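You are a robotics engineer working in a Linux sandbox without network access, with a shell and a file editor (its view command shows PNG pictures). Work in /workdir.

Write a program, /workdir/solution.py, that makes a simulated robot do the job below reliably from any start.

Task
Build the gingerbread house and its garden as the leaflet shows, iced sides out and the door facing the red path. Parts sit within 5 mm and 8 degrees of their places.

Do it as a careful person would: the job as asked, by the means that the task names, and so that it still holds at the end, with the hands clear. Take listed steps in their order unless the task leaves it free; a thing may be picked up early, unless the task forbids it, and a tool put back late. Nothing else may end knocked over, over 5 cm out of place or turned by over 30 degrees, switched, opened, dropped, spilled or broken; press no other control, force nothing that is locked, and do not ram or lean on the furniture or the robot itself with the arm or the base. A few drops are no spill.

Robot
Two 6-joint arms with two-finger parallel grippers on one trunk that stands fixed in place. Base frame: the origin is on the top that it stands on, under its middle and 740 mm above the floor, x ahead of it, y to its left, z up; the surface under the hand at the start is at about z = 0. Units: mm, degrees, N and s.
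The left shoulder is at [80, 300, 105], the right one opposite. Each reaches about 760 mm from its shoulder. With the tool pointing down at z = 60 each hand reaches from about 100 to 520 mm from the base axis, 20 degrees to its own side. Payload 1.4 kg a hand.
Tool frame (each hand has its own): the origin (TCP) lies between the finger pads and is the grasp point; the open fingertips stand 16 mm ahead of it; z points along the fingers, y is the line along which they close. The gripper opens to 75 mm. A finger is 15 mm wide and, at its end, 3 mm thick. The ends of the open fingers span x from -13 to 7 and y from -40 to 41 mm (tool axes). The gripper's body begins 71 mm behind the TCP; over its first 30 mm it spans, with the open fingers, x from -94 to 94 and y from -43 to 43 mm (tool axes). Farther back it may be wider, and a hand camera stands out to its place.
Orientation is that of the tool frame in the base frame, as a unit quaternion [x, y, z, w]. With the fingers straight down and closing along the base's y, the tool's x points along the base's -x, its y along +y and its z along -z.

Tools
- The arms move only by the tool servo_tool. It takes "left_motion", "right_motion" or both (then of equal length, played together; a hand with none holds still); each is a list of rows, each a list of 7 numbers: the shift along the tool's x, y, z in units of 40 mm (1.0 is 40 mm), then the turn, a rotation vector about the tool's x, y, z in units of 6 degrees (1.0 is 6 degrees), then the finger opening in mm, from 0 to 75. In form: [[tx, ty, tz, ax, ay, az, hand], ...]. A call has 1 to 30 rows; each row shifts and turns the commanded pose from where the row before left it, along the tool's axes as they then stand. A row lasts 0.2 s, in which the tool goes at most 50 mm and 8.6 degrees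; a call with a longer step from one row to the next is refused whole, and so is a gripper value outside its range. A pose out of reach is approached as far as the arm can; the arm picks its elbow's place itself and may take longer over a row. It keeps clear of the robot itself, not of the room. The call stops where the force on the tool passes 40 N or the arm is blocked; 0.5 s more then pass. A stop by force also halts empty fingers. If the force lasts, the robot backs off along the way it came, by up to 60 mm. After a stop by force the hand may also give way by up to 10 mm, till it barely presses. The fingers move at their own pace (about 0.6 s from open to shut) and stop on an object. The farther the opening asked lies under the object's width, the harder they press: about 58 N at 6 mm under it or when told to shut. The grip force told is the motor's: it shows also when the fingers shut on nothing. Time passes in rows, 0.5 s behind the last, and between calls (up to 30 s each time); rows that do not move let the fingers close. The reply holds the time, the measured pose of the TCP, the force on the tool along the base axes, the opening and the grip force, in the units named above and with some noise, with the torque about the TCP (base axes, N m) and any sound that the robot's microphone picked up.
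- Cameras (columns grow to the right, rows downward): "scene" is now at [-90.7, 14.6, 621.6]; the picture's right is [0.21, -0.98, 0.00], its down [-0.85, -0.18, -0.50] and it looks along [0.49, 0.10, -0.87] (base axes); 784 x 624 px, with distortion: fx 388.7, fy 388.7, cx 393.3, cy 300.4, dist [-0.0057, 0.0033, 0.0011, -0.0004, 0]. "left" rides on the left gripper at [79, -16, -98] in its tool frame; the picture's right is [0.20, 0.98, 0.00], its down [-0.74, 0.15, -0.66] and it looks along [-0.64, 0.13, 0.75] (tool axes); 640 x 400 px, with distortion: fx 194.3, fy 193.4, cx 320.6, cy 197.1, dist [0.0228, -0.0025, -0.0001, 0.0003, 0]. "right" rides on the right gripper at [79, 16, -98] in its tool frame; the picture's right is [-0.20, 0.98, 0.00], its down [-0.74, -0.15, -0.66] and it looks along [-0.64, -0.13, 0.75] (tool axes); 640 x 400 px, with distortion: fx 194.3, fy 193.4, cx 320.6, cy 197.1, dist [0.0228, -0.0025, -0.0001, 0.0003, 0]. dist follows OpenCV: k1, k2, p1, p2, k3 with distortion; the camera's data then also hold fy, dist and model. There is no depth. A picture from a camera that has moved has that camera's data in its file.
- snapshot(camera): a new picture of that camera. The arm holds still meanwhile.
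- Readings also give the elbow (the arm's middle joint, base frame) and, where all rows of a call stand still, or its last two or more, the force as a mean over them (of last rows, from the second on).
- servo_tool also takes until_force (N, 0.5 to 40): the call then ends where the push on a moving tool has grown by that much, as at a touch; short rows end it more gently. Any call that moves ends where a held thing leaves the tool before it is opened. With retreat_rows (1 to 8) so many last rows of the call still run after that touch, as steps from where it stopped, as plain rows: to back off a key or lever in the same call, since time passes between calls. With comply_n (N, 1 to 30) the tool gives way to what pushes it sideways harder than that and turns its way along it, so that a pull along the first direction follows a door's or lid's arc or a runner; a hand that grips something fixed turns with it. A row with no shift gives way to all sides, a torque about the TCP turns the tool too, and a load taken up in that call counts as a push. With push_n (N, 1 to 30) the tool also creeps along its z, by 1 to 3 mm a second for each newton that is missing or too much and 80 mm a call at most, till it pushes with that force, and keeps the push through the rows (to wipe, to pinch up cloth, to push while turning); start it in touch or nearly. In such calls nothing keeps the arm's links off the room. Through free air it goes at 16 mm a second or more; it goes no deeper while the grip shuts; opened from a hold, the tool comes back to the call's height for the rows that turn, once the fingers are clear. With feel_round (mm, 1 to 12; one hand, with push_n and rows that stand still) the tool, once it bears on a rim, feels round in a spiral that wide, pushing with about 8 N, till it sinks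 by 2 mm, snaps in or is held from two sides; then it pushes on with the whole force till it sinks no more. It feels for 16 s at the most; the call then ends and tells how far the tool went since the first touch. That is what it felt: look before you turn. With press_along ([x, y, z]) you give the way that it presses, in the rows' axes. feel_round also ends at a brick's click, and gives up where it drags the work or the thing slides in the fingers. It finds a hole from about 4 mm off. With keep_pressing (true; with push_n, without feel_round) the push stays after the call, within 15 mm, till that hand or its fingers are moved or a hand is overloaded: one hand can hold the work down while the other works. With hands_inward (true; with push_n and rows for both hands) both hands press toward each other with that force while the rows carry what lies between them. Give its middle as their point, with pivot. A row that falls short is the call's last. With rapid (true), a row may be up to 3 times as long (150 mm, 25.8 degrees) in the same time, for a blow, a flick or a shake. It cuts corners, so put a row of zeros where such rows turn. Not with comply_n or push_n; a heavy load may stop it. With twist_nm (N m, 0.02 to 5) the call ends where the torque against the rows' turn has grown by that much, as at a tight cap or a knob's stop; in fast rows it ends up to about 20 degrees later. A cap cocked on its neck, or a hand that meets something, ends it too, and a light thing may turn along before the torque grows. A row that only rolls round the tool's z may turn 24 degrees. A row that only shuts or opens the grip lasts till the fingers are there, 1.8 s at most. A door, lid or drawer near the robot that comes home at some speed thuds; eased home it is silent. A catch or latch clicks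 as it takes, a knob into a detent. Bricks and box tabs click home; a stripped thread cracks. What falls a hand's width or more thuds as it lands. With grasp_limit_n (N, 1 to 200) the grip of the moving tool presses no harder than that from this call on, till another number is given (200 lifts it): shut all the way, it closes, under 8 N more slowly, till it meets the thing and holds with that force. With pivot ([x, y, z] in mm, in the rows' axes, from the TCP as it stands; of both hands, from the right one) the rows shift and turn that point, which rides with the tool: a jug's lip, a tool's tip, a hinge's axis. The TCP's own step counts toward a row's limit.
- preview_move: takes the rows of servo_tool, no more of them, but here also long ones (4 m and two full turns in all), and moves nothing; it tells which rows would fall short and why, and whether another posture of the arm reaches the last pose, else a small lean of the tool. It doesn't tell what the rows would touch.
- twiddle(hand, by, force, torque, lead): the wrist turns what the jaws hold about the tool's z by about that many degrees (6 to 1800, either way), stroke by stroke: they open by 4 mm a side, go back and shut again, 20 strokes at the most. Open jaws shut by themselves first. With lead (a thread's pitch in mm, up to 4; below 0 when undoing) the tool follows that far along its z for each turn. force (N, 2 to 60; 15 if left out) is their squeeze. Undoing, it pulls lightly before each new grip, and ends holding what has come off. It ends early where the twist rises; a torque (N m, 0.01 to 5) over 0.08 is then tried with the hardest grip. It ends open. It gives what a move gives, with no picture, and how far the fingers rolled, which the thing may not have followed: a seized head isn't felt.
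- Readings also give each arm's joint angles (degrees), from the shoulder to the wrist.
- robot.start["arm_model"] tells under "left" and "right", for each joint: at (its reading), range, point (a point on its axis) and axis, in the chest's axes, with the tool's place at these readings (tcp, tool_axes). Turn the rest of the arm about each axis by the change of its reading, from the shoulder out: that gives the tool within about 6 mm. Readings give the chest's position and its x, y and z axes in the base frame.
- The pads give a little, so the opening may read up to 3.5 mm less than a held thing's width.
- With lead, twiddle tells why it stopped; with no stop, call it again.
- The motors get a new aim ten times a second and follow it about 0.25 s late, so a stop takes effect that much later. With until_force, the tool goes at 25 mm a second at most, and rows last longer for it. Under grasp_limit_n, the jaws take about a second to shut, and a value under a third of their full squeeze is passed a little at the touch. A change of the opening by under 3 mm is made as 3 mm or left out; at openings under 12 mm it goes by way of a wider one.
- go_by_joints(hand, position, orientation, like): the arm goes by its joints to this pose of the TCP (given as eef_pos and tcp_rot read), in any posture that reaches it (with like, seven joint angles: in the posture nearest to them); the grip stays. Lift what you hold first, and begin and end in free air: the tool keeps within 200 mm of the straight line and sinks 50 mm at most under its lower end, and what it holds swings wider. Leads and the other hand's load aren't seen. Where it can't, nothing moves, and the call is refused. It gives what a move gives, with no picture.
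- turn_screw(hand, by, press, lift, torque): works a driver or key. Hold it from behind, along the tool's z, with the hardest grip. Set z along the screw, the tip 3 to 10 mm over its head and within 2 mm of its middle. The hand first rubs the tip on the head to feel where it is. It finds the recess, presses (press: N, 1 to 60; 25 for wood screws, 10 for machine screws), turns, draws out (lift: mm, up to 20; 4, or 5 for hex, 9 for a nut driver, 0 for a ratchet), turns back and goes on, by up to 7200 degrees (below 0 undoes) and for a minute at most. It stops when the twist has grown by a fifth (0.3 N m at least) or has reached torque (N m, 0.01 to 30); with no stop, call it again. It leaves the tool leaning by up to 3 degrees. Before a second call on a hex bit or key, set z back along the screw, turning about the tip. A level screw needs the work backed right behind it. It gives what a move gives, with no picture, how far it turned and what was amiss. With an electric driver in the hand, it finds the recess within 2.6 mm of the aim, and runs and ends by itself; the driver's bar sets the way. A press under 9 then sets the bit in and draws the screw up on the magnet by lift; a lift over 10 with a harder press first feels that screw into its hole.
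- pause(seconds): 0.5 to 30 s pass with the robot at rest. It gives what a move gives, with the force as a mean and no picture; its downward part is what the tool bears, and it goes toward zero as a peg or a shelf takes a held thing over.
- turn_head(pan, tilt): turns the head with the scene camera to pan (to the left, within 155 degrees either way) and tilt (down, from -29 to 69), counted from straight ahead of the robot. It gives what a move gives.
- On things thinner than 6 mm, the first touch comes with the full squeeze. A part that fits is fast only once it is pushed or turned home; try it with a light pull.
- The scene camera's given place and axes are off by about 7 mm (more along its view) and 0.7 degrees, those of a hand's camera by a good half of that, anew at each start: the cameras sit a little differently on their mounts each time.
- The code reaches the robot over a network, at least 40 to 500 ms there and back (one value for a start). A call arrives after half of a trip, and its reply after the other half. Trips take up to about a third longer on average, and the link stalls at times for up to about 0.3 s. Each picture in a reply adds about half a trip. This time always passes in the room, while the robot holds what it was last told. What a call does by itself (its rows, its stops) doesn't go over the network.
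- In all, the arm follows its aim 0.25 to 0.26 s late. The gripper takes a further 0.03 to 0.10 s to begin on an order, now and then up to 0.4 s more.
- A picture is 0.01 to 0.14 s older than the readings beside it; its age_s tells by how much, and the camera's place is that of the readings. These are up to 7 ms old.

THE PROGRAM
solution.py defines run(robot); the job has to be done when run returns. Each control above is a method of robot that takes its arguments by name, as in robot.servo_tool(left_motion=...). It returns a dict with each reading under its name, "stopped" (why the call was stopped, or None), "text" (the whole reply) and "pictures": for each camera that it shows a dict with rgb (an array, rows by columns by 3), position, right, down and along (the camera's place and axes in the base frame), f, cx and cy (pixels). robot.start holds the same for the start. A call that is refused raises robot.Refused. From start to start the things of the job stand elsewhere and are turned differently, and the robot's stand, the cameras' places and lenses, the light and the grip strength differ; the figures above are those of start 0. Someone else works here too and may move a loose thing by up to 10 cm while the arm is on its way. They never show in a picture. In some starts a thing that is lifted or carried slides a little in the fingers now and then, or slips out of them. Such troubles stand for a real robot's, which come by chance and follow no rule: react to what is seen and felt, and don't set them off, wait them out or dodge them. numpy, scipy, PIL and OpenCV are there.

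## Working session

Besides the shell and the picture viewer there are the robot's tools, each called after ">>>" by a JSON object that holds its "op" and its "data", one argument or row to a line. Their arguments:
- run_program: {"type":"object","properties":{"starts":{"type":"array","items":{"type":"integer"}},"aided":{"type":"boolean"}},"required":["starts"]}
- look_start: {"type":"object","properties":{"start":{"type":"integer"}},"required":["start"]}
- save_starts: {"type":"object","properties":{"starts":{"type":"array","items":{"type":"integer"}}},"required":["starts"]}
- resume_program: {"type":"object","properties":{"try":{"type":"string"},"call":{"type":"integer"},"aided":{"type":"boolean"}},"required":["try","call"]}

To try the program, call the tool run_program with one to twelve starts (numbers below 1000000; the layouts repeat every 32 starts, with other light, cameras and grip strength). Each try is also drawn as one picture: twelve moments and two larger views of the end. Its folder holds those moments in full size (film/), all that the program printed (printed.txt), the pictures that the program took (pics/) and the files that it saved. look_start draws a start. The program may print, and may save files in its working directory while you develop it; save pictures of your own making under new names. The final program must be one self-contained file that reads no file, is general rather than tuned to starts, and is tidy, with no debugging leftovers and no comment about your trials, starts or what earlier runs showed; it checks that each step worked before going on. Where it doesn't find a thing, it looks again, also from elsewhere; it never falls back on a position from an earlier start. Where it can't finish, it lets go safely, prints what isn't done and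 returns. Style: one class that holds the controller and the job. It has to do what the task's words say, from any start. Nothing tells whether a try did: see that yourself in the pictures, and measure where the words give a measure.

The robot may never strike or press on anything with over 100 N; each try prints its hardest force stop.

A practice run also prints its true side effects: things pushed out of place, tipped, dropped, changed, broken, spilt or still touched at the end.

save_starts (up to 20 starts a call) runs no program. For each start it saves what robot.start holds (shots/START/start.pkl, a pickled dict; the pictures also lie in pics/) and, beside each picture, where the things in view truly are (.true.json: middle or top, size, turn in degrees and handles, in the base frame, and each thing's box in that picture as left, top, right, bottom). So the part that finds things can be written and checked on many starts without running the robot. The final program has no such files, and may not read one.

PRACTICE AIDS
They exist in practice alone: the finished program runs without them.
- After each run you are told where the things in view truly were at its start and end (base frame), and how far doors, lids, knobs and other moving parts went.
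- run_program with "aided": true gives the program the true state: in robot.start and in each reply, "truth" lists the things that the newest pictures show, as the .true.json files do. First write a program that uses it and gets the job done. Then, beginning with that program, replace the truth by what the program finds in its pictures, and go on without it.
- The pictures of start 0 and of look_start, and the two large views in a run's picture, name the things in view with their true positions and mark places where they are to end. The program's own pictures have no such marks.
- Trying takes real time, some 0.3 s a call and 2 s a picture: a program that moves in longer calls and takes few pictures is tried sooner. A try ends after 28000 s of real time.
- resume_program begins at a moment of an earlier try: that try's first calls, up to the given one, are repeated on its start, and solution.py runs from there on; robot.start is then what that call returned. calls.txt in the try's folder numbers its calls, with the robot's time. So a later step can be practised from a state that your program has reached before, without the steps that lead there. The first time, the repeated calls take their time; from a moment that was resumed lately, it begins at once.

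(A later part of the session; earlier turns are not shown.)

```bash
cd /workdir; cat src/9_job.py
```

```text
    # ------------------------------------------------------------ handling a part

    def stray(self, part):
        """Notes that a part is not where it belongs, and has to be looked for."""
        self.attach(part, None)
        if part.station:
            part.station.part = None
        part.ghost = part.station is not None
        part.found, part.station, part.slack, part.looks = False, None, ASTRAY, 0

    def lose(self, arm):
        part, arm.held, arm.opening, arm.trust = arm.held, None, 30.0, 0.0
        self.stray(part)
        raise Trouble(f"the {part.name} slipped out of the {arm.name} hand")

    def grip(self, arm, opening):
        arm.opening = opening
        self.play(arm, np.array([arm.command]), grasp_limit_n=GRIP_FORCE)

    def approach(self, arm, part, grasp, place):
        """Brings the open hand onto the part, correcting by pictures."""
        self.make_room(arm)
        arm.opening = min(grasp.width + part.spare, 75)
        for attempt in range(2):
            before, tool = self.middle(part), self.where(part) @ grasp.pose
            lifted = self.at_station(place, place.depth + HOVER) @ grasp.pose
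            beyond = [self.aim(arm, pose) for pose in (tool, lifted)]
            self.travel(arm, self.aim(arm, self.withdrawn(arm, part, place, tool)), settle=True, beyond=beyond)
            missing = self.look(arm.camera, part) is False and not attempt and not self.is_held(part)
            if missing:
                self.confirm(arm, part) if part.parent else self.inspect(part)
            if length(self.middle(part) - before) > (4 if missing else 12):
                raise Trouble(f"the {part.name} has moved")
            if not missing:
                break
        for attempt in range(2):
            if not attempt or mismatch(self.where(arm), self.where(part) @ grasp.pose)[0] > 0.9:
                if part.parent is None:
                    self.rest_on_ground(part)
                self.glide(arm, self.where(part) @ grasp.pose, free=False)
            if not attempt:
                self.look(arm.camera, part)

    def pick(self, arm, part, grasp):
        """Takes the part and lifts it clear."""
        place = self.departure(part)
        place.pose = np.eye(4)
        self.approach(arm, part, grasp, place)
        start = self.arm_pose(arm, arm.command)
        back = self.withdrawn(arm, part, place, start)
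        free, high = (self.at_station(place, place.depth + h) @ inverse(self.where(part)) @ start for h in (3, HOVER))
        self.grip(arm, 0.0)
        if not (self.has_hold(arm) and -4.5 < arm.width - grasp.width < 2.5):
            self.grip(arm, min(grasp.width + part.spare, 75))
            self.glide(arm, back)
            part.looks = 0
            raise Trouble(f"the fingers missed the {part.name}")
        self.take(arm, part, grasp)
        giver = self.other(arm)
        if giver.held is part:
            giver.held, giver.trust = None, 0.0
            self.grip(giver, min(giver.grasp.width + ROOMY, 75))
            self.glide(giver, self.arm_pose(giver, giver.command) @ shift(0, 0, -40))
        if place.aside.any():
            self.glide(arm, free, step=4, free=False)
        self.glide(arm, high, step=4)

    def take(self, arm, part, grasp):
        """Notes that the part is in the jaws, which have centred it."""
        if part.station and part.parent:
            self.loosen(part.parent, ON_TABLE)
        if part.station:
            part.station.part, part.station = None, None
        arm.held, arm.grasp, arm.trust = part, grasp, 0.0
        self.attach(part, arm.jaws)
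        wobble, at_pads = spread(0, part.kind.wobble), shift(0, 0, -8) @ part.pose
        self.loosen(part, turned(spread((0.25, 1.5, 0.25), (2, 0.4, 2)) + wobble, at_pads))
        part.slack = turned(9 * IN_JAWS + 2 * wobble, at_pads)
        across = part.pose[1, :3]
        slopes = np.c_[np.tile(across, (len(grasp.pinch), 1)), np.cross(grasp.pinch, across)]
        self.constrain(part, arm.jaws, slopes, apply(part.pose, grasp.pinch)[:, 1], 0.08)

    def tool_for(self, arm, pose):
        """The tool's pose that gives the held part this one."""
        return pose @ inverse(arm.jaws.pose @ arm.held.pose)

    def heights_over(self, part, place):
        """How far each of the part's feet is from the station, along the way out of it."""
        way, feet = self.where(place.parent)[:3, :3] @ place.way, part.kind.feet
        return (apply(self.where(part), feet) - apply(self.at_station(place), feet).mean(0)) @ way

    def hold_costs(self, arm, place):
        """The cost of each turn of the held part at the station, as it truly sits in the jaws."""
        hold = Record(**{**vars(arm.grasp), "pose": inverse(arm.jaws.pose @ arm.held.pose)})
        return self.grasp_costs(arm, arm.held, place, [hold])[:, 0]

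    def choose_station(self, arm, part, options):
        """The number of the best option for the held part, whose axes are renamed to suit; None if none will do."""
        costs = np.array([self.hold_costs(arm, place) + to_go for place, to_go in options])
        if not np.isfinite(costs).any():
            return None
        choice, turn = np.unravel_index(np.argmin(costs), costs.shape)
        self.attach(part, arm.jaws, inverse(part.kind.turns[turn]))
        return choice

    def steer(self, arm, place, pose, step=7.0, free=True):
        """Glides the held part to a pose near the station, unless the tool has no room to turn as that takes."""
        tool = self.tool_for(arm, pose)
        turn = mismatch(tool, arm.hover)[1]
        if turn > 10 or turn > 3 and np.isinf(self.hold_costs(arm, place)[0]):
            raise Turned
        self.glide(arm, tool, step, free)

    def carriers(self, place):
        return [place.parent] + [seat.part for seat in place.needs if place.anchor is not None]

    def watch(self, arm, *others):
        """Updates these things and the held part, which may have slid far in the fingers; also from the other hand
        if that is a witness. Tells what was seen of the first thing."""
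        part, sights = arm.held, []
        for viewer in [arm] + [self.other(arm)] * self.other(arm).witness:
            view = self.take_view(viewer.camera)
            sights += [self.observe(view, thing) for thing in others if thing][:1]
            if self.observe(view, part) is False:
                result = self.fit(view, part, 9 * part.slack)
                if result and result.quality > SEEN_WELL + 0.08:
                    self.accept(view, part, result)
        return sights

    def dismiss(self, arm):
        """Takes a witness back the way it came."""
        if arm.witness:
            arm.witness = False
            self.play(arm, arm.way_back)
            arm.parked = True

    def foot(self, part, pose):
        return apply(pose, part.kind.feet.mean(0))[0]

    def dip(self, arm, part, place):
        """The joint degrees and the shift of the part's foot for each mm that it rises out of the station when the
        shoulder alone turns. Friction then holds the other joints, so this way is exact."""
        twist = joint_twists(arm.side, arm.joints) @ SHOULDER
        speed = twist[:3] + np.cross(twist[3:], self.foot(part, self.where(part)))
        rate = speed @ self.where(place.parent)[:3, :3] @ place.way
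        return SHOULDER / rate, speed / rate

    def line_up(self, arm, part, place, nudge, witnessed):
        """Poises the held part over the station, correcting by pictures."""
        way, sights, other = self.where(place.parent)[:3, :3] @ place.way, [], self.other(arm)
        for attempt in range(4):
            if attempt == 1 and witnessed and not other.witness:
                other.witness = self.face(other, part, elevation=10)
            sights += self.watch(arm, *self.carriers(place))
            if attempt == 1 and sights and False in sights and True not in sights:
                before = self.middle(place.parent)
                self.review()
                if length(self.middle(place.parent) - before) > 6:
                    raise Trouble(f"the {place.parent.name} is not where it was")
            lead = self.dip(arm, part, place)[1] if part.kind.tight and place.depth else way
            goal = shift(*(lead - way) * (POISE + 1)) @ self.at_station(place, place.depth + POISE) @ shift(*nudge, 0)
            miss = self.foot(part, self.where(part)) - self.foot(part, goal)
            if attempt and length((miss - lead * (miss @ way)) @ goal[:3, :3] / part.kind.leeway) < 0.3 + 0.2 * attempt:
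                break
            self.steer(arm, place, goal)

    def press_home(self, arm, part, place, nudge):
        """Lowers the poised part into the station, unless it is blocked at the mouth; tells whether it is home."""
        def press(height, offset, step):
            self.steer(arm, place, self.at_station(place, height) @ shift(*offset, 0), step, free=False)

        def height():
            return self.heights_over(part, place).max()

        if place.depth and part.kind.tight:
            per_mm = self.dip(arm, part, place)[0]
            lowered = arm.command - per_mm * (self.heights_over(part, place).mean() - place.depth + 3) + SHOULDER * SHOULDER_LAG
            self.play(arm, np.linspace(arm.command, lowered, 6)[1:])
            press(place.depth - 6.5, nudge, 1.8)
            self.loosen(part, part.slack / 16)
            self.watch(arm, place.parent)
        elif place.depth:
            if place.aside.any():
                press(place.depth + 2, nudge, 3)
            press(place.depth - 8, nudge, 1.8)
        if place.depth and height() > place.depth - 2.2:
            press(place.depth - 7, nudge, 1.8)
            around = self.at_station(place, place.depth - 7) @ shift(*(SPIRAL + nudge).T, 0)
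            self.settle(arm, np.array([self.aim(arm, self.tool_for(arm, pose)) for pose in around]), 0.85, free=False)
            if height() > place.depth - 2.2:
                return False
        for _ in range(3):
            press(-1, (0, 0), 2 + place.depth / 20)
            self.watch(arm, place.parent)
            if not place.depth or height() > 4 or self.lean(part, place) < 1.5:
                break
        return height() < (4 if place.depth else 10)

    def insert(self, arm, part, place):
        """Brings the held part home at the station, trying a little to each side where it does not go in."""
        self.make_room(arm)
        arm.hover, home = (self.tool_for(arm, self.at_station(place, h)) for h in (place.depth + HOVER, 0))
        self.travel(arm, self.aim(arm, arm.hover), settle=True, beyond=[self.aim(arm, home)])
        try:
            for attempt, nudge in enumerate(part.kind.nudges if place.depth else NUDGES[:2]):
                self.line_up(arm, part, place, nudge, witnessed=place.depth and (attempt or part.kind.tight))
                if self.press_home(arm, part, place, nudge):
                    return self.dismiss(self.other(arm))
                if place.parent:
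                    self.loosen(place.parent, ON_TABLE / 4)
                self.steer(arm, place, self.at_station(place, place.depth + POISE), 4)
                self.loosen(part, part.slack / 16)
                if attempt % 4 == 3:
                    self.dismiss(self.other(arm))
            raise Trouble(f"the {part.name} does not go in")
        except Trouble:
            self.dismiss(self.other(arm))
            self.glide(arm, arm.hover)
            raise

    def lodge(self, part, place):
        """Notes that the part sits at the station, with the play that it has there."""
        at_foot = shift(*-part.kind.feet.mean(0))
        play = spread(0.8, 3.5) if len(part.kind.turns) > 2 else IN_SLOT
        self.reset(part, place.parent, inverse(self.where(place.parent)) @ self.at_station(place), turned(play, at_foot))
        part.station, place.part, part.slack = place, part, turned(LOOSE_IN_SEAT, at_foot)

    def release(self, arm, part, place):
        """Lets go of the part, first with the jaws close enough to keep it from tipping; draws back and checks that
        it stays."""
        back = self.withdrawn(arm, part, place, self.arm_pose(arm, arm.command))
        if place.parent:
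            self.lodge(part, place)
        else:
            self.attach(part, None)
            self.loosen(part, ASTRAY / 2)
            part.station, place.part, part.slack = place, part, ASTRAY
        arm.held, arm.trust, part.looks = None, 0.0, 0
        for opening in (max(arm.grasp.width + 4, 12.5), arm.grasp.width + part.spare - 1):
            self.grip(arm, min(opening, 75))
        self.glide(arm, back)
        if place.parent:
            self.confirm(arm, part)

    def lean(self, part, place):
        """By how many degrees the part's z axis is off the station's."""
        cosines = part.kind.turns[:, 2, 2] * (self.where(part)[:3, 2] @ self.at_station(place)[:3, 2])
        return np.degrees(np.arccos(min(cosines.max(), 1)))

    def sits_well(self, part, place):
        """Whether the part is estimated to be at the station."""
        pose, target = self.where(part), self.at_station(place)
        offset = cdist(apply(pose, part.kind.feet), apply(target, part.kind.feet)).min(1).max()
        if len(part.kind.turns) > 2:
            return offset < 4.5 and self.lean(part, place) < 12
        return offset < 4.5 and min(mismatch(pose @ turn, target)[1] for turn in part.kind.turns) < 8

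    def confirm(self, arm, part):
        """Checks by pictures, if need be from other sides, that the part stands at its station."""
        sights = []
        for attempt in range(4):
            if attempt and not self.face(arm, part):
                break
            sights.append(self.look(arm.camera, part.parent, part))
            if sights[-1] and self.sits_well(part, part.station):
                return
        if len(sights) - sights.count(None) > 1:
            self.stray(part)
            part.found = sights.count(True) > 1
            raise Trouble(f"the {part.name} does not sit in its place")

    def put_down(self, arm, part, options):
        """Sets the held part down at the best station that works; failing all, anywhere as it is held."""
        for _ in range(9):
            choice = self.choose_station(arm, part, options) if options else None
            if choice is None:
                held = self.where(part) * [1, 1, 1, 0] + shift(0, 0, 0) * [0, 0, 0, 1]
                rests = [shift(0, 0, -apply(held, part.shape.hull)[:, 2].min()) @ held]
                options = [(place, toll) for rests, toll in ((part.kind.rests, 0), (rests, 50))
                           for place in self.resting_places(part, 30, rests)]
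                continue
            place, to_go = options.pop(choice)
            try:
                self.insert(arm, part, place)
            except Turned:
                options.append((place, to_go + 5))
            except Trouble as trouble:
                if not arm.held:
                    raise
                self.note_setback(part, trouble)
                self.review()
            else:
                return self.release(arm, part, place)
        raise Trouble(f"cannot put the {part.name} down")

    def lift(self, arm, part, grasp):
        """Picks the part, and looks how it sits in the jaws."""
        try:
            self.pick(arm, part, grasp)
        except Trouble as trouble:
            if not arm.held:
                raise
            self.note_setback(part, trouble)
        self.watch(arm)

    def hand_over(self, part, seat, direct):
        """Lifts a fallen plate as it lies and lets the other hand take it the right way; returns that hand's plan.
        Failing that, lays the plate down where the hands can change roles."""
        part.spare = SNUG
        _, costs, to_go = self.stopovers(part, seat, direct)
        tolls = (costs + to_go[:, None]).min(0).reshape(2, -1)[::-1]
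        giver, grasp = self.choose_rim(part, np.minimum(tolls.min(1), 99))
        self.lift(giver, part, grasp)
        tolls = tolls[int(giver.side < 0)]
        for _ in range(3 * np.isfinite(tolls).any()):
            try:
                self.make_room(giver)
                self.travel(giver, self.choose_meeting(giver, part, tolls), settle=True)
                self.watch(giver)
                plan = self.plan(part, seat, direct)
                self.lift(plan.arm, part, plan.grasp)
                return plan
            except Trouble as trouble:
                if not giver.held:
                    raise
                self.note_setback(part, trouble)
        places = self.resting_places(part, 60, part.kind.rests)
        self.put_down(giver, part, [(place, self.grasp_costs(self.other(giver), part, place, part.kind.rims).min()) for place in places])
        raise Trouble(f"cannot hand the {part.name} over")

    def move_part(self, part, seat, direct=True):
        """One pick and place that brings the part to its seat, or nearer to it."""
        if part.parent is None:
            self.inspect(part)
        if direct and not seat.part and self.sits_well(part, seat):
            return self.lodge(part, seat)
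        origin = part.station or station(None, self.where(part))
        try:
            plan = self.plan(part, seat, direct)
        except Trouble:
            if part.parent or not part.kind.rims:
                raise
            plan = self.hand_over(part, seat, direct)
        else:
            self.lift(plan.arm, part, plan.grasp)
        self.put_down(plan.arm, part, plan.options + [(origin, 200)])

    def let_go(self, arm):
        """Lowers the held part till it touches something, and leaves it there."""
        for _ in range(12):
            hull = specks(apply(self.where(arm.held), arm.held.shape.hull))
            drop = self.clearance(hull[None], self.obstacles(arm.held))[0]
            if min(drop, self.arm_clearance(arm, arm.command[None])[0]) < 2:
                break
            with contextlib.suppress(Trouble):
                self.glide(arm, shift(0, 0, -min(drop, 20)) @ self.arm_pose(arm, arm.command))
        part, arm.held = arm.held, None
        if part:
            self.stray(part)
        self.grip(arm, min(arm.width + 14, 75))

    # ------------------------------------------------------------ the job

    def note_setback(self, part, trouble):
        print("Trying again:", trouble)
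        part.setbacks += 1
        part.berth += 10 * isinstance(trouble, Hemmed)

    def spare_parts(self):
        return [part for part in self.parts if not any(seat.part is part for seat in self.seats)]

    def is_covered(self, part):
        return any(other.part is part for seat in self.seats if seat.part and seat.form == "roof" for other in seat.needs)

    def over_board(self, part):
        local = apply(inverse(self.where(self.board)) @ self.where(part), part.shape.hull)
        return part.found and (np.abs(local[:, :2]) < self.board.shape.high[:2] - 5).all(1).any()

    def next_move(self, seat):
        """The move that is due for this seat: clearing the board comes first."""
        if seat.part:
            return seat.part, seat, True
        part = max((part for part in self.spare_parts() if part.name == seat.form),
                   key=lambda part: (-(part.setbacks // 3), self.over_board(part), self.middle(part)[1]))
        for other in sorted(self.spare_parts(), key=lambda other: other.found):
            if other is not part and other.setbacks < 4 and (self.over_board(other) or not other.found):
                goal = [goal for goal in self.seats if goal.form == other.name][-1]
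                return other, station(self.board, goal.pose, goal.depth, goal.way), False
        return part, seat, True

    def work_on(self, seat):
        """One try at getting the seat's part nearer to it."""
        seat.tries -= 1
        self.review()
        part, goal, direct = self.next_move(seat)
        try:
            for other in seat.needs if part.setbacks else ():
                if other.part and not self.is_covered(other.part):
                    self.confirm(self.nearer_arm(self.middle(other.part)), other.part)
            if part.found:
                self.move_part(part, goal, direct)
            else:
                self.search([part])
        except (Trouble, self.robot.Refused) as trouble:
            self.note_setback(part, trouble)
            self.empty_hands()
            if part.setbacks > 8:
                seat.tries = 0

    def straighten_lollipops(self):
        """Once both lollipops are in, looks at them from more sides, and sets in anew one that leans in its hole."""
        seats = [seat for seat in self.seats if "lollipop" in seat.form]
        while all(seat.part for seat in seats):
            for seat in seats:
                self.loosen(seat.part, seat.part.slack / 2)
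            for seat in seats:
                arm = self.nearer_arm(self.middle(seat.part))
                for _ in range(3):
                    if np.diag(self.doubt(seat.part, self.board))[3:5].max() > DEGREE ** 2 and self.face(arm, seat.part):
                        self.look(arm.camera, self.board, *(other.part for other in seats))
            leaning = [seat for seat in seats if seat.retouches and self.lean(seat.part, seat) > 4]
            if not leaning:
                break
            leaning[0].retouches -= 1
            self.work_on(leaning[0])

    def empty_hands(self):
        for arm in self.arms.values():
            if arm.held:
                self.let_go(arm)

    def check_house(self):
        """Looks the work over from all round; a part that is not in its seat any more goes back on the list."""
        doubtful = [seat.part for seat in self.seats if seat.part and not self.is_covered(seat.part)]
        while doubtful:
            part = doubtful.pop()
            arm = self.nearer_arm(self.middle(part))
            try:
                if self.face(arm, part, 160):
                    view = self.take_view(arm.camera)
                    self.observe(view, self.board)
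                    doubtful = [other for other in doubtful if not (self.observe(view, other) and self.sits_well(other, other.station))]
                    self.confirm(arm, part)
            except Trouble as trouble:
                self.note_setback(part, trouble)

    def build(self):
        self.survey()
        for _ in range(3):
            for seat in self.seats:
                seat.tries = 14
            while due := [seat for seat in self.seats if not seat.part and seat.tries > 0 and self.is_ready(seat)]:
                self.work_on(due[0])
                if "lollipop" in due[0].form:
                    self.straighten_lollipops()
            self.check_house()
            if all(seat.part for seat in self.seats):
                break
            for part in self.parts:
                part.setbacks, part.berth = min(part.setbacks, 2), 0.0

    def run(self):
        """Does the job; whatever comes of it, ends with the hands empty and out of the way."""
        steps = [self.build, self.empty_hands] + [functools.partial(self.park, arm) for arm in self.arms.values()]
        for step in steps:
            try:
                step()
            except Exception as trouble:
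                print("Giving up:", trouble)
        missing = [seat.name for seat in self.seats if not seat.part]
        print("Not in place: " + ", ".join(missing) if missing else "The house and its garden are built.")


def run(robot):
    Builder(robot).run()
```

```bash
cd /workdir; cat src/6_find.py; cat src/4_parts.py
```

```text
    # ------------------------------------------------------------ finding things

    def scan(self, view, thing, guesses, covariance, least, allowed=lambda pose: True):
        """Tries the thing at each guessed pose, and takes the best allowed fit if it has that much evidence."""
        before, best = (thing.parent, thing.pose, self.covariance.copy()), None
        for guess in guesses:
            self.reset(thing, None, guess, covariance)
            result = self.fit(view, thing)
            if result and result.quality > SEEN_WELL and result.evidence > (best.evidence if best else least):
                if allowed(guess @ from_twist(result.twist)):
                    best, best.guess = result, guess
        thing.parent, thing.pose, self.covariance = before
        if best:
            self.reset(thing, None, best.guess, covariance)
            self.accept(view, thing, best)
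            thing.found = True
        return best is not None

    def locate(self, view, top, guesses, covariance):
        """Looks for the board or a tray with the parts that stand on it, unless it shows where it was."""
        bare, load = top.shape, [part for part in self.parts if part.parent is top]
        top.shape = group([(bare, np.eye(4))] + [(part.shape, part.pose) for part in load])
        for part in load:
            part.found = False
        still = top.found and self.fit(view, top, top.slack)
        if not top.found or still and still.quality < 0.45 and len(still.edges) > 100:
            self.scan(view, top, guesses, covariance, 45 if top is self.board else 30)
        top.shape = bare
        for part in load:
            part.found = top.found

    def patches(self, view, part):
        """Places on the table, board or trays where the picture shows a patch of the part's tint and size."""
        camera, kind_ = self.where(view.camera), part.kind
        middles, areas = blobs(view, kind_.tint)
        middles, areas = middles[areas > 8], areas[areas > 8]
        if not len(areas):
            return []
        eye, rays = camera[:3, 3], sight_lines(view, middles) @ camera[:3, :3].T
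        height = apply(kind_.rests[0], kind_.mark)[0, 2]
        depths = (height + BOARD_TOP - eye[2]) / np.minimum(rays[:, 2], -1e-3)
        ground = self.ground(eye + depths[:, None] * rays)
        depths = (height + ground - eye[2]) / np.minimum(rays[:, 2], -1e-3)
        spots = eye + depths[:, None] * rays
        misfit = np.abs(np.log(areas * (depths / view.focal[0]) ** 2 / length(rays) / kind_.patch))
        free = self.clearance(specks(spots)[:, None], self.obstacles(part)) > 1
        good = (misfit < 1.1) & free & within_reach(spots)
        good &= ~self.obstruction(view, part)(spots - height * UP + 3 * UP)
        return [np.r_[spots[k, :2], ground[k]] for k in np.argsort(misfit) if good[k]][:6]

    def poll(self, view, part):
        """A function from a plate's poses to the mean vote of the pixels that it would cover: 1 where its tint shows
        and nothing known explains that, 0 where it may be hidden, else -1. With it comes the mask of the ones."""
        local = inverse(self.where(view.camera))
        votes = 2 * tinted(view, part.kind.tint, 5 if view.camera is self.scene else 9).astype(np.float32) - 1
        covered = np.zeros(votes.shape, np.uint8)
        for other in self.parts:
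            points = apply(local @ self.where(other), other.shape.hull)
            if other.found and other is not part and points[:, 2].min() > 10:
                cv2.fillConvexPoly(covered, cv2.convexHull(project(view, points).round().astype(np.int32)), 1)
        for *centre, radius in carried(local, np.vstack([self.arm_balls(arm) for arm in self.arms.values()])):
            if centre[2] > radius + 25:
                cv2.circle(covered, project(view, np.array(centre)).astype(int), int(radius * view.focal[0] / centre[2]), 1, -1)
        votes[cv2.dilate(covered, np.ones((5, 5))) > 0] = 0
        inner = self.random.uniform(part.shape.low, part.shape.high, (110, 3))
        inner = inner[surface_distance(part.shape, inner) < 0]

        def vote(poses):
            points = apply(local @ poses, inner).reshape(-1, len(inner), 3)
            return (sample(votes, project(view, points)) * in_picture(view, points, 0)).mean(1).reshape(poses.shape[:-2])
        return vote, votes > 0

    def covering(self, view, part, vote, spots):
        """Poses on the ground, lying or leaning, in which a plate would cover the most votes. They are found by
        climbing from random ones at the spots."""
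        eye, others = self.where(view.camera)[:3, 3], self.obstacles(part, *self.tops)
        hull, from_mark = part.shape.hull[::4] - part.kind.mark, shift(*-part.kind.mark)
        poses = shift(*self.random.choice(spots, 2500).T)[:, None]
        poses[:, 0, :3, :3] = Rotation.from_quat(self.random.normal(size=(len(poses), 4))).as_matrix()
        steps = np.r_[[0.1 * part.kind.patch ** 0.5] * 3, [0.25] * 3]
        for keep, step in ((80, 1), (40, 0.8), (25, 0.6), (18, 0.4), (14, 0.2), (14, 0)):
            rays = unit(poses[..., :3, 3] - eye)
            for _ in range(2):
                points = apply(poses, hull)
                heights = (points[..., 2] - self.ground(points)).min(-1, keepdims=True)
                poses[..., :3, 3] -= rays * heights / np.minimum(rays[..., 2:], -0.1)
            normals = poses[..., :3, 1]
            covers = vote(poses @ from_mark) * (np.abs(dot(rays, normals)) + 0.15) * (1 + 0.1 * np.abs(normals[..., 2]))
            best = np.argsort(-covers.max(1))[:min(6 * keep, (covers.max(1) > 0.07).sum())]
            poses = poses[best, covers.argmax(1)[best]]
            poses = poses[self.clearance(specks(apply(poses, hull)), others, table=False) > -7][:keep] if len(poses) else poses
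            if not len(poses) or not step:
                return list(poses @ from_mark)
            poses = poses[:, None] @ from_twist(np.vstack([np.zeros(6), self.random.normal(0, step * steps, (24, 6))]))

    def spot_plate(self, view, part, nearby, guesses):
        """Looks for a fallen plate at these guesses, and at each larger patch of its tint."""
        camera, (vote, mask) = self.where(view.camera), self.poll(view, part)
        labels = cv2.connectedComponents(cv2.dilate(mask.astype(np.uint8), np.ones((3, 3))))[1][mask]
        rays = sight_lines(view, np.vstack([np.argwhere(mask)[:, ::-1], view.centre]))[:-1] @ camera[:3, :3].T
        depths = (camera[2, 3] - 35) / np.maximum(-rays[:, 2], 0.1)
        spots = camera[:3, 3] + depths[:, None] * rays
        near = length(spots - self.middle(part)) < 80 if nearby else within_reach(spots)
        shares = np.bincount(labels, near * depths ** 2 / length(rays)) / view.focal[0] ** 2 / part.kind.patch
        for label in np.argsort(np.abs(shares - 0.8))[:12]:
            if shares[label] > 0.1 and len(guesses) < 50:
                guesses += self.covering(view, part, vote, spots[near & (labels == label)])
        guesses = [guess @ flip for guess in guesses for flip in FLIPS[:3 - len(part.kind.turns)]]
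        return self.scan(view, part, guesses, turned(spread(5, 9), shift(*-part.kind.mark)), 6, lambda pose: vote(pose) > 0.25)

    def spot(self, view, part, nearby=False):
        """Looks for a part that lies loose anywhere in the picture, or only near where it is thought to be."""
        guesses = list(self.where(part) @ spin("x", [0, 0, 0, 18, -18])) if nearby or part.ghost else []
        if part.kind.rims:
            seen = self.spot_plate(view, part, nearby, guesses)
        else:
            spots = [p for p in self.patches(view, part) if not nearby or length(p - self.middle(part)) < 60]
            guesses += [shift(*p) @ turn @ rest for p in spots for rest in part.kind.rests for turn in SPINS[::2]]
            seen = self.scan(view, part, guesses, spread(5, 9), least=3)
        if seen:
            part.station, part.slack, part.looks, part.ghost = None, ASTRAY, 0, False
        return seen

    def viewpoints(self, arm, target, distances, count, elevation=40):
        """Joint readings, clear of everything, at which the hand's camera has the target ahead of the fingers."""
        def draw(low, high):
            return self.random.uniform(low, high, count)
        pan = np.degrees(np.arctan2(target[1] - 300 * arm.side, target[0] - 60))
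        turns = spin("z", pan + draw(-25, 25)) @ spin("y", draw(-50, 0)) @ spin("x", draw(-30, 30)) @ spin("z", draw(-100, 100))
        cameras = turns @ POINT_DOWN @ arm.camera.pose
        sights = unit(np.c_[draw(-0.4, 0.4), draw(-0.65, -0.2), np.ones(count)]) * draw(*distances)[:, None]
        cameras[:, :3, 3] = target - np.einsum("nij,nj->ni", cameras[:, :3, :3], sights)
        cameras = cameras[unit(cameras[:, :3, 3] - target)[:, 2] > np.sin(elevation * DEGREE)]
        joints = solve_joints(arm.side, cameras @ inverse(arm.camera.pose)) - self.joint_error(arm, arm.joints)
        joints = joints[joint_room(joints) > 8][:250]
        joints = joints[tool_pose(arm.side, joints)[:, 2, 3] > 75]
        return joints[self.arm_clearance(arm, joints) > 32] if len(joints) else joints

    def gain(self, arm, joints, thing):
        """How much a picture from these joint readings would tell about the thing."""
        now, arm.joints = arm.joints, joints
        view = Record(camera=arm.camera, **HAND_LENS)
        pose = inverse(self.where(arm.camera)) @ self.where(thing)
        edges, doubt = self.edges_in_sight(view, thing)(pose), self.doubt(thing, arm.camera)
        arm.joints = now
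        _, normals, _, slopes = linearise(view, pose, edges)
        slopes = np.einsum("ni,nij->nj", normals, slopes) * min(1, 60 / (len(edges) + 1)) ** 0.5
        return np.linalg.slogdet(np.eye(6) + 3 * slopes.T @ slopes @ doubt)[1] + 2 * np.log(len(edges) + 1)

    def face(self, arm, thing, nearest=130.0, elevation=35):
        """Moves the hand to where its camera learns most about the thing. False if it cannot get there."""
        self.make_room(arm)
        for widen in (1, 1.5, 2):
            choices = self.viewpoints(arm, self.middle(thing), np.array([1, 1.65]) * nearest * widen, 2000, elevation)[:24]
            if len(choices):
                merits = [self.gain(arm, q, thing) - np.abs(q - arm.joints).max() / 60 for q in choices]
                if self.reaches(arm, choices[np.argmax(merits)]):
                    return True
        return False

    def reaches(self, arm, viewpoint):
        try:
            self.travel(arm, viewpoint)
        except Hemmed:
            return False
        return True

    def other(self, arm):
        return self.arms["right" if arm.side > 0 else "left"]

    def nearer_arm(self, point):
        return self.arms["left" if point[1] > 0 else "right"]

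    def rest_on_ground(self, part):
        """Takes in that a loose part touches the table, the board or a tray."""
        pose, points = self.where(part), part.shape.edges["point"]
        world = apply(pose, points)
        grounds = self.ground(world + [[(7, 7, 0)], [(7, -7, 0)], [(-7, 7, 0)], [(-7, -7, 0)]])
        for heights, sign in ((world[:, 2] - grounds.min(0), -1), (world[:, 2] - grounds.max(0), 1)):
            lowest = np.argmin(heights)
            if -0.3 < sign * heights[lowest] < 8:
                slopes = np.r_[pose[2, :3], np.cross(points[lowest], pose[2, :3])]
                return self.constrain(part, None, slopes[None], heights[[lowest]], 0.5)

    def tell_ends(self, view, part, lead):
        """Turns a gumdrop end over end in the filter if the pictures speak for it; returns by how much they do."""
        fits = []
        for _ in range(2):
            fits.append(self.fit(view, part, ASTRAY / 9))
            self.attach(part, part.parent, END_OVER_END)
        lead += fits[0].evidence - fits[1].evidence if all(fits) else 0
        if lead < 0:
            self.attach(part, part.parent, END_OVER_END)
        return abs(lead)

    def inspect(self, part):
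        """Learns a loose part's pose from close by, or finds that it is not there."""
        arm, misses = self.nearer_arm(self.middle(part)), 0
        lead = 0 if "gumdrop" in part.name else np.inf
        for _ in range(7):
            if not self.face(arm, part, max(110, length(part.shape.high - part.shape.low) * 0.8)):
                break
            view = self.take_view(arm.camera)
            if part.looks and self.observe(view, part) or self.spot(view, part, nearby=True):
                part.looks += 1
                lead = lead if lead > 12 else self.tell_ends(view, part, lead)
            else:
                misses += 1
            if misses > 1 + bool(part.kind.rims):
                part.found = False
                raise Trouble(f"the {part.name} is not where it was seen")
            if part.looks >= 3 and lead > 5:
                break
        self.rest_on_ground(part)

    def search_views(self, near):
        """Pictures from the head, and then from both hands over the table, beginning near a point."""
        for arm in self.arms.values():
            self.park(arm)
        for y in sorted((-450, 0, 450), key=lambda y: abs(y - near[1])):
            yield self.overview(y)
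        board = self.where(self.board)[1, 3] if self.board.found else 0
        targets = [np.array([x, board + y, 0]) for x in (150, 370, 590) for y in range(-560, 561, 224)]
        for target in sorted(targets, key=lambda p: length(p - near)) if self.surroundings else ():
            arm = self.nearer_arm(target)
            self.make_room(arm)
            choices = self.viewpoints(arm, target, (230, 400), 3000)
            if len(choices):
                eyes = (tool_pose(arm.side, choices) @ arm.camera.pose)[:, :3, 3]
                if self.reaches(arm, choices[np.argmax(unit(eyes - target)[:, 2])]):
                    yield self.take_view(arm.camera)

    def search(self, parts):
        """Looks around till these parts are found."""
        for view in self.search_views(self.middle(parts[0])):
            if view.camera.white is not None and all([part.found or self.spot(view, part) for part in parts]):
                return
        raise Trouble("cannot find the " + ", ".join(part.name for part in parts if not part.found))

    def overview(self, y):
        """A picture from the head, turned to that side of the table."""
        if y != self.gaze:
            pan, tilt = np.degrees([np.arctan2(y, 420), np.arctan2(620, np.hypot(420, y))])
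            self.read(self.robot.turn_head(pan=float(pan), tilt=float(tilt)))
            self.gaze = y
        return self.take_view(self.scene)

    def loose_parts(self):
        return [part for part in self.parts if part.parent is None]

    def find_board_and_trays(self):
        for view in self.search_views(np.zeros(3)):
            guesses = [shift(335, y, BOARD_TOP) @ spin("z", yaw) for y in range(-360, 361, 60) for yaw in (-9, 9)]
            self.locate(view, self.board, guesses, spread((28, 25, 0.3), (0.1, 0.1, 6)))
            for name, side in (("tray", -1), ("rack", 1)) if self.board.found else ():
                guesses = [shift(x, self.where(self.board)[1, 3] + side * y, TRAY_TOP)
                           for x in (295, 330, 365) for y in range(250, 401, 30)]
                self.locate(view, self.trays[name], guesses, spread((15, 12, 0.3), (0.1, 0.1, 5)))
            if all(top.found for top in self.tops):
                return
        raise Trouble("cannot find the board and both trays")

    def review(self):
        """Checks from the head that nothing has been moved, and looks for what has."""
        view = self.overview(round(self.where(self.board)[1, 3] / 150) * 150)
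        for top in self.tops:
            guesses = [shift(x, y, 0) @ self.where(top) @ spin("z", yaw)
                       for x in range(-90, 91, 45) for y in range(-90, 91, 45) for yaw in (-14, 0, 14)]
            self.locate(view, top, guesses, spread((18, 18, 0.3), (0.1, 0.1, 6)))
        for part in self.parts:
            movable = part.parent is None or "gumdrop" in part.name and part.parent is not self.board
            if movable and part.found and self.has_gone(view, part):
                self.stray(part)
        for part in self.loose_parts():
            part.found or self.spot(view, part)

    def has_gone(self, view, part):
        """Whether a loose part's place is in plain sight, with neither its tint nor its outline there."""
        centre, camera = apply(self.where(part), part.kind.mark), self.where(view.camera)
        around = centre + 14 * np.array([(1, 0, 0), (-1, 0, 0), (0, 1, 0), (0, -1, 0), (0, 0, 0)]) + 3 * UP
        local = apply(inverse(camera), around)
        arms = np.vstack([self.arm_balls(arm) for arm in self.arms.values()]) + [0, 0, 0, 15]
        if (self.obstruction(view, part)(around) | behind_balls(camera[:3, 3], around, arms) | ~in_picture(view, local)).any():
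            return False
        pixels = np.argwhere(tinted(view, part.kind.tint))[:, ::-1]
        if (length(pixels - project(view, local[-1])) < 17 * view.focal[0] / local[-1, 2]).sum() > 5:
            return False
        result = self.fit(view, part, ASTRAY / 9)
        return bool(result and result.quality < SEEN_WELL)

    def place_surroundings(self):
        self.surroundings = [(SHAPES[form], self.where(self.trays["tray"]) @ pose) for form, pose in SURROUNDINGS.items()]

    def survey(self):
        """Finds everything, and learns the errors of arms and cameras from close views of the board and trays."""
        for arm in self.arms.values():
            self.glide(arm, shift(-15, 0, 45) @ self.where(arm) @ spin("y", -15))
        self.find_board_and_trays()
        self.place_surroundings()
        for view in itertools.islice(self.search_views(np.zeros(3)), 3):
            for part in self.loose_parts():
                part.found or self.spot(view, part)
        for arm, name in zip(self.arms.values(), ("rack", "tray")):
            stock = [part for part in self.parts if part.parent is self.trays[name]]
            for thing in [self.board] * 4 + [stock[0], stock[3], stock[-1 if name == "rack" else 6]]:
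                if self.face(arm, thing, 170):
                    self.look(arm.camera, *([thing] if thing is self.board else stock))
        self.place_surroundings()

# ---------------------------------------------------------------- the parts: how they are held, lie and fit

FLIPS = spin("z", [0, 180])
SPINS = spin("z", np.arange(0, 360, 15))
END_OVER_END = spin("x", 180)
GRIP_FORCE = 15.0
HOLE_DEPTH = 11.0
CAMERA_SIGHT = np.array([-0.6, 0, 0.8])  # from a hand's camera to its fingertips
# Offsets in a part's x and y that are tried in turn till it goes in.
NUDGES = [(0, 0), (0, 0), (0, 0), (2, 0), (-2, 0), (0, 1.6), (0, -1.6), (4, 0), (-4, 0)]
SPIRAL = arc(0, 0, 1, 0, 1050, 36) * np.r_[np.linspace(0.8, 4, 32), 3, 2, 1, 0][:, None]
NUDGES_ACROSS = [(0, y) for y in (0, 0, -1.2, 1.2, 0, -0.6, 0.6, -2.4, 2.4, -1.8, 1.8)]


def grasps(spot, turns, depth, width, pinch, cost=0.0, unfit=0.0):
    """Tool poses in the part's frame. The pads meet the part at the spot, that far along the tool's z, and bring
    the pinch points (given from the spot) into the middle between them. A grasp costs more for seating the part if
    it is unfit for that."""
    return [Record(pose=shift(*spot) @ turn @ flip @ POINT_DOWN @ shift(1, 0, -depth), width=width, cost=cost, unfit=unfit,
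                   pinch=np.add(spot, pinch)) for turn in turns for flip in FLIPS]


def rim_grasps(x, z, width, angle=0):
    """Grasps on two edges of a plate that lies flat, with the fingertips just clear of the ground. The jaws close at
    that angle to its x axis."""
    turns = spin("y", angle) @ spin("x", [90, -90]) @ spin("z", 90)
    return [grasp for tilt, depth in ((0, 13.8), (14, 15.4), (-14, 15.4), (26, 17.2), (-26, 17.2))
            for grasp in grasps((x, 0, z), turns @ spin("y", tilt), depth, width, [(0, 0, 0)], abs(tilt) / 4)]


def tilts(low, high, step=10):
    return spin("y", np.arange(low, high + 1, step))


def kind(form, holds, turns, rests, tint, patch, mark=(0, 0, 0), feet=((0, 0, 0),), rims=(), **more):
    """Turns leave the part looking the same. Rests are its poses on a flat top, below the mark, which is the middle
    of a patch (mm2) of that tint. Its seat bears it at the feet, and may be a tight fit, with more leeway along some
    of the part's axes. The wobble is by how many degrees the part may turn any way in the jaws."""
    def fits(grasp):
        balls = carried(grasp.pose, hand_balls(1, grasp.width + 3))
        return (surface_distance(SHAPES[form], balls[:, :3]) > balls[:, 3]).all()
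    fields = dict(grasps=list(filter(fits, holds)), rims=list(filter(fits, rims)), turns=turns, rests=rests, tint=tint,
                  patch=patch, mark=np.array(mark, float), feet=np.array(feet, float), wobble=0.0, tight=False, leeway=1.0,
                  nudges=NUDGES)
    return Record(**{**fields, **more})


def plate_kind(form, heights, tint, patch, rims, edgewise=()):
    """Is taken by its faces at these heights, or by its edges at some (height, width). When it has fallen, it is
    taken by the rims, or by its faces anywhere along its outline."""
    faces, edges = [(10, 0, 0), (-10, 0, 0), (0, 0, 10)], [(0, 0, -6), (0, 0, 6)]
    holds = [grasp for rank, z in enumerate(heights) for grasp in
             grasps((0, 0, z), tilts(-60, 60, 5), 10.5 if form == "upper tree" else 8, 6, faces, rank / 2)]
    holds += [grasp for z, width in edgewise
              for grasp in grasps((0, 0, z), spin("z", 90) @ tilts(-60, 60, 5), 9, width, edges, 3)]
    middle = 0.55 * SHAPES[form].low[2] + 0.45 * SHAPES[form].high[2]
    rests = shift(0, 0, 3) @ spin("x", [90, -90]) @ shift(0, 0, -middle)
    rims = [grasp for rim in rims for grasp in rim_grasps(*rim)]
    for turn in tilts(60, 300, 30):
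        ray = middle * UP + np.outer(np.arange(90), turn[:3, 2])
        for spot in ray[surface_distance(SHAPES[form], ray + 7 * turn[:3, 2]) < 0][-1:]:
            rims += grasps(spot, turn @ tilts(-20, 20, 20), 11, 6, faces, 3)
    turns = FLIPS[:1] if "wall" in form or "gable" in form else FLIPS
    return kind(form, holds, turns, rests, tint, patch, (0, 0, middle), rims=rims)


def lollipop_kind(colour):
    """The stick would break in the jaws, so it is held by the ball. That should not hide the stick, and the hand
    needs room over the board to make up for a wobble."""
    holds = [grasp for slant in (0, 20, -20, 40, -40, 55, -55) for depth, cost in ((7.5, 0), (11, 2.5)) for grasp in
             grasps((0, 0, 0), spin("x", slant) @ tilts(0, 130), depth, 2 * BALL, [(0, 0, 0)], cost + abs(slant) / 20)]
    for grasp in holds:
        up = grasp.pose[2, :3]
        grasp.unfit = 25 * (-up @ CAMERA_SIGHT > 0.87) + 5 * (up[2] > -0.55) + 8 * abs(up[1])
    return kind(colour + " lollipop", holds, SPINS, [shift(0, 0, BALL) @ spin("y", 80.2)], colour, 480,
                feet=[(0, 0, HOLE_DEPTH - LOLLIPOP_TIP)], wobble=4.0, tight=True, nudges=[(0, 0)] * 5)


def gumdrop_kind(colour):
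    axis = [(0, 0, -5), (0, 0, 5)]
    holds = [grasp for z, depth, cost in ((3, 9, 0), (3, 11, 0.3), (5, 11.5, 0.8), (5, 13, 2))
             for grasp in grasps((0, 0, z), tilts(0, 130), depth, 18, axis, cost)]
    holds += [grasp for z in (-3, -9) for grasp in grasps((0, 0, z), tilts(70, 130, 20), 11, 18, axis, 5)]
    holds += grasps((0, 0, 0), [UPRIGHT], 11, 2 * GUMDROP_HALF, [(0, 0, 0)], 3)
    rests = [shift(0, 0, GUMDROP_HALF), shift(0, 0, 9) @ spin("y", 90)]
    return kind(colour + " gumdrop", holds, SPINS, rests, colour, 380, wobble=1.0)


def roof_kind():
    """The grip narrows the whole panel, so its slots meet the pegs only if the jaws close across it."""
    holds = [grasp for tilt, depth in ((0, 9), (15, 10), (-15, 10), (30, 11), (-30, 11)) for turn in range(-90, 90, 15)
             for grasp in grasps((0, 0, 11), [spin("z", 90 + turn) @ spin("y", tilt)], depth, 22, [(0, 0, -6), (0, 0, 6)],
                                 abs(tilt) / 30, {0: 0, 15: 2, 30: 25}.get(abs(turn), np.inf))]
    return kind("roof", holds, FLIPS, [shift(0, 0, 6)], "pink", 560, (0, 0, 10), [(0, 59.5, 0), (0, -59.5, 0)],
                wobble=1.5, tight=True, leeway=np.array([3.0, 1, 1]), nudges=NUDGES_ACROSS)


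def stick_kind():
    holds = grasps((0, 0, 0), tilts(45, 135, 5), 12.5, 12, [(0, 0, -8), (0, 0, 8)])
    turns = np.concatenate([SPINS, END_OVER_END @ SPINS])
    return kind("candy stick", holds, turns, [shift(0, 0, 6) @ spin("y", 90)], "red or pink", 100, feet=[(0, 0, 50), (0, 0, -50)])


GABLE_RIMS = [(0, -10, 70), (40, 88.5, 16.6, 45), (-40, 88.5, 16.6, -45)]
KINDS = {
    "wall": plate_kind("wall", (44,), "ginger", 6000, [(44, 29.5, 59, 90), (-44, 29.5, 59, 90), (0, -10, 60)]),
    "back gable": plate_kind("back gable", (90, 76, 62), "ginger", 9000, GABLE_RIMS),
    "front gable": plate_kind("front gable", (90, 76, 62), "ginger", 8000, GABLE_RIMS),
    "lower tree": plate_kind("lower tree", (32, 44), "green", 2000, [(0, 2.5, 56), (0, -10, 24)]),
    "upper tree": plate_kind("upper tree", (69,), "green", 2000, [(0, 3, 56), (0, 43.5, 33)]),
    "fence": plate_kind("fence", (19,), "ginger", 1400, [(0, 6, 48), (0, -10, 34)], [(17, 48)]),
    "man": plate_kind("man", (30, 42), "ginger", 1400, [(0, 2.5, 32), (0, -10, 20), (0, 28, 40)], [(44.5, 18.4), (28, 40)]),
    "roof": roof_kind(),
    "candy stick": stick_kind(),
    **{colour + " lollipop": lollipop_kind(colour) for colour in LOLLIPOP_HOLES},
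    **{colour + " gumdrop": gumdrop_kind(colour) for colour in GUMDROP_HOLES},
}
LOOSE = ["roof", "roof", "red lollipop", "orange lollipop", "yellow gumdrop"]


def station(parent, pose, depth=0.0, way=UP, aside=(0, 0, 0), **more):
    """A place for a part. It comes out along the way, is free after that depth, and then also moves aside. The place
    needs other seats to be filled; with an anchor, it shifts with that point of their parts."""
    fields = dict(parent=parent, pose=pose, depth=depth, way=np.asarray(way, float), aside=np.asarray(aside, float),
                  needs=[], anchor=None, toll=0.0, part=None)
    return Record(**{**fields, **more})


def leaflet_seats(board):
    """The parts' places on the board, in the leaflet's order."""
    seats = {}

    def add(name, form, pose, depth=TAB, **more):
        seats[name] = station(board, pose, depth, name=name, form=form, tries=0, retouches=4, **more)

    for hand, side in SIDES.items():
        add(hand + " wall", "wall", shift(WALL_X, side * WALL_Y, 0) @ spin("z", 90 + 90 * side))
    for name, x, side in zip(("back gable", "front gable"), GABLE_X, (1, -1)):
        add(name, name, shift(x, 0, 0) @ spin("z", 90 * side), aside=(0.6 * side, 0, 0))
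    for colour, (x, y) in LOLLIPOP_HOLES.items():
        add(colour + " lollipop", colour + " lollipop", shift(x, y, LOLLIPOP_TIP - HOLE_DEPTH), HOLE_DEPTH)
    for colour, (x, y) in GUMDROP_HOLES.items():
        add(colour + " gumdrop", colour + " gumdrop", shift(x, y, GUMDROP_HALF - HOLE_DEPTH), HOLE_DEPTH)
    house = [seats[name] for name in ("left wall", "right wall", "back gable", "front gable")]
    for hand, side in SIDES.items():
        slope = shift(WALL_X, 0, RIDGE) @ spin("x", -45 * side)
        add(hand + " roof panel", "roof", slope @ shift(0, side * PEG_FROM_RIDGE, 6) @ spin("z", 90), PEG,
            way=slope[:3, 2], needs=house)
    add("candy stick", "candy stick", shift(WALL_X, 0, RIDGE + 8.5) @ spin("y", 90), 0,
        needs=[seats[hand + " roof panel"] for hand in SIDES], anchor=0 * UP)
    for hand, side in SIDES.items():
        add(hand + " lower tree half", "lower tree", shift(TREE_X, side * TREE_Y, 0) @ spin("z", 90))
    for hand, side in SIDES.items():
        add(hand + " upper tree half", "upper tree", shift(TREE_X, side * TREE_Y, 0), 58,
            needs=[seats[hand + " lower tree half"]], anchor=45 * UP)
    for hand, side in SIDES.items():  # The fences go in leaning a little, so that the hand clears the roof.
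        add(hand + " fence", "fence", shift(FRONT_X - 0.4, side * FENCE_Y, 0) @ spin("y", -3.5) @ spin("z", 90))
    add("gingerbread man", "man", shift(FRONT_X, 0, 0) @ spin("z", 90))
    return list(seats.values())


# Whose empty seats a part may stand in while it is taken anew; by default those of its own form.
LODGINGS = {"wall": ("wall", "back gable", "front gable"), "back gable": ("front gable",)}
```

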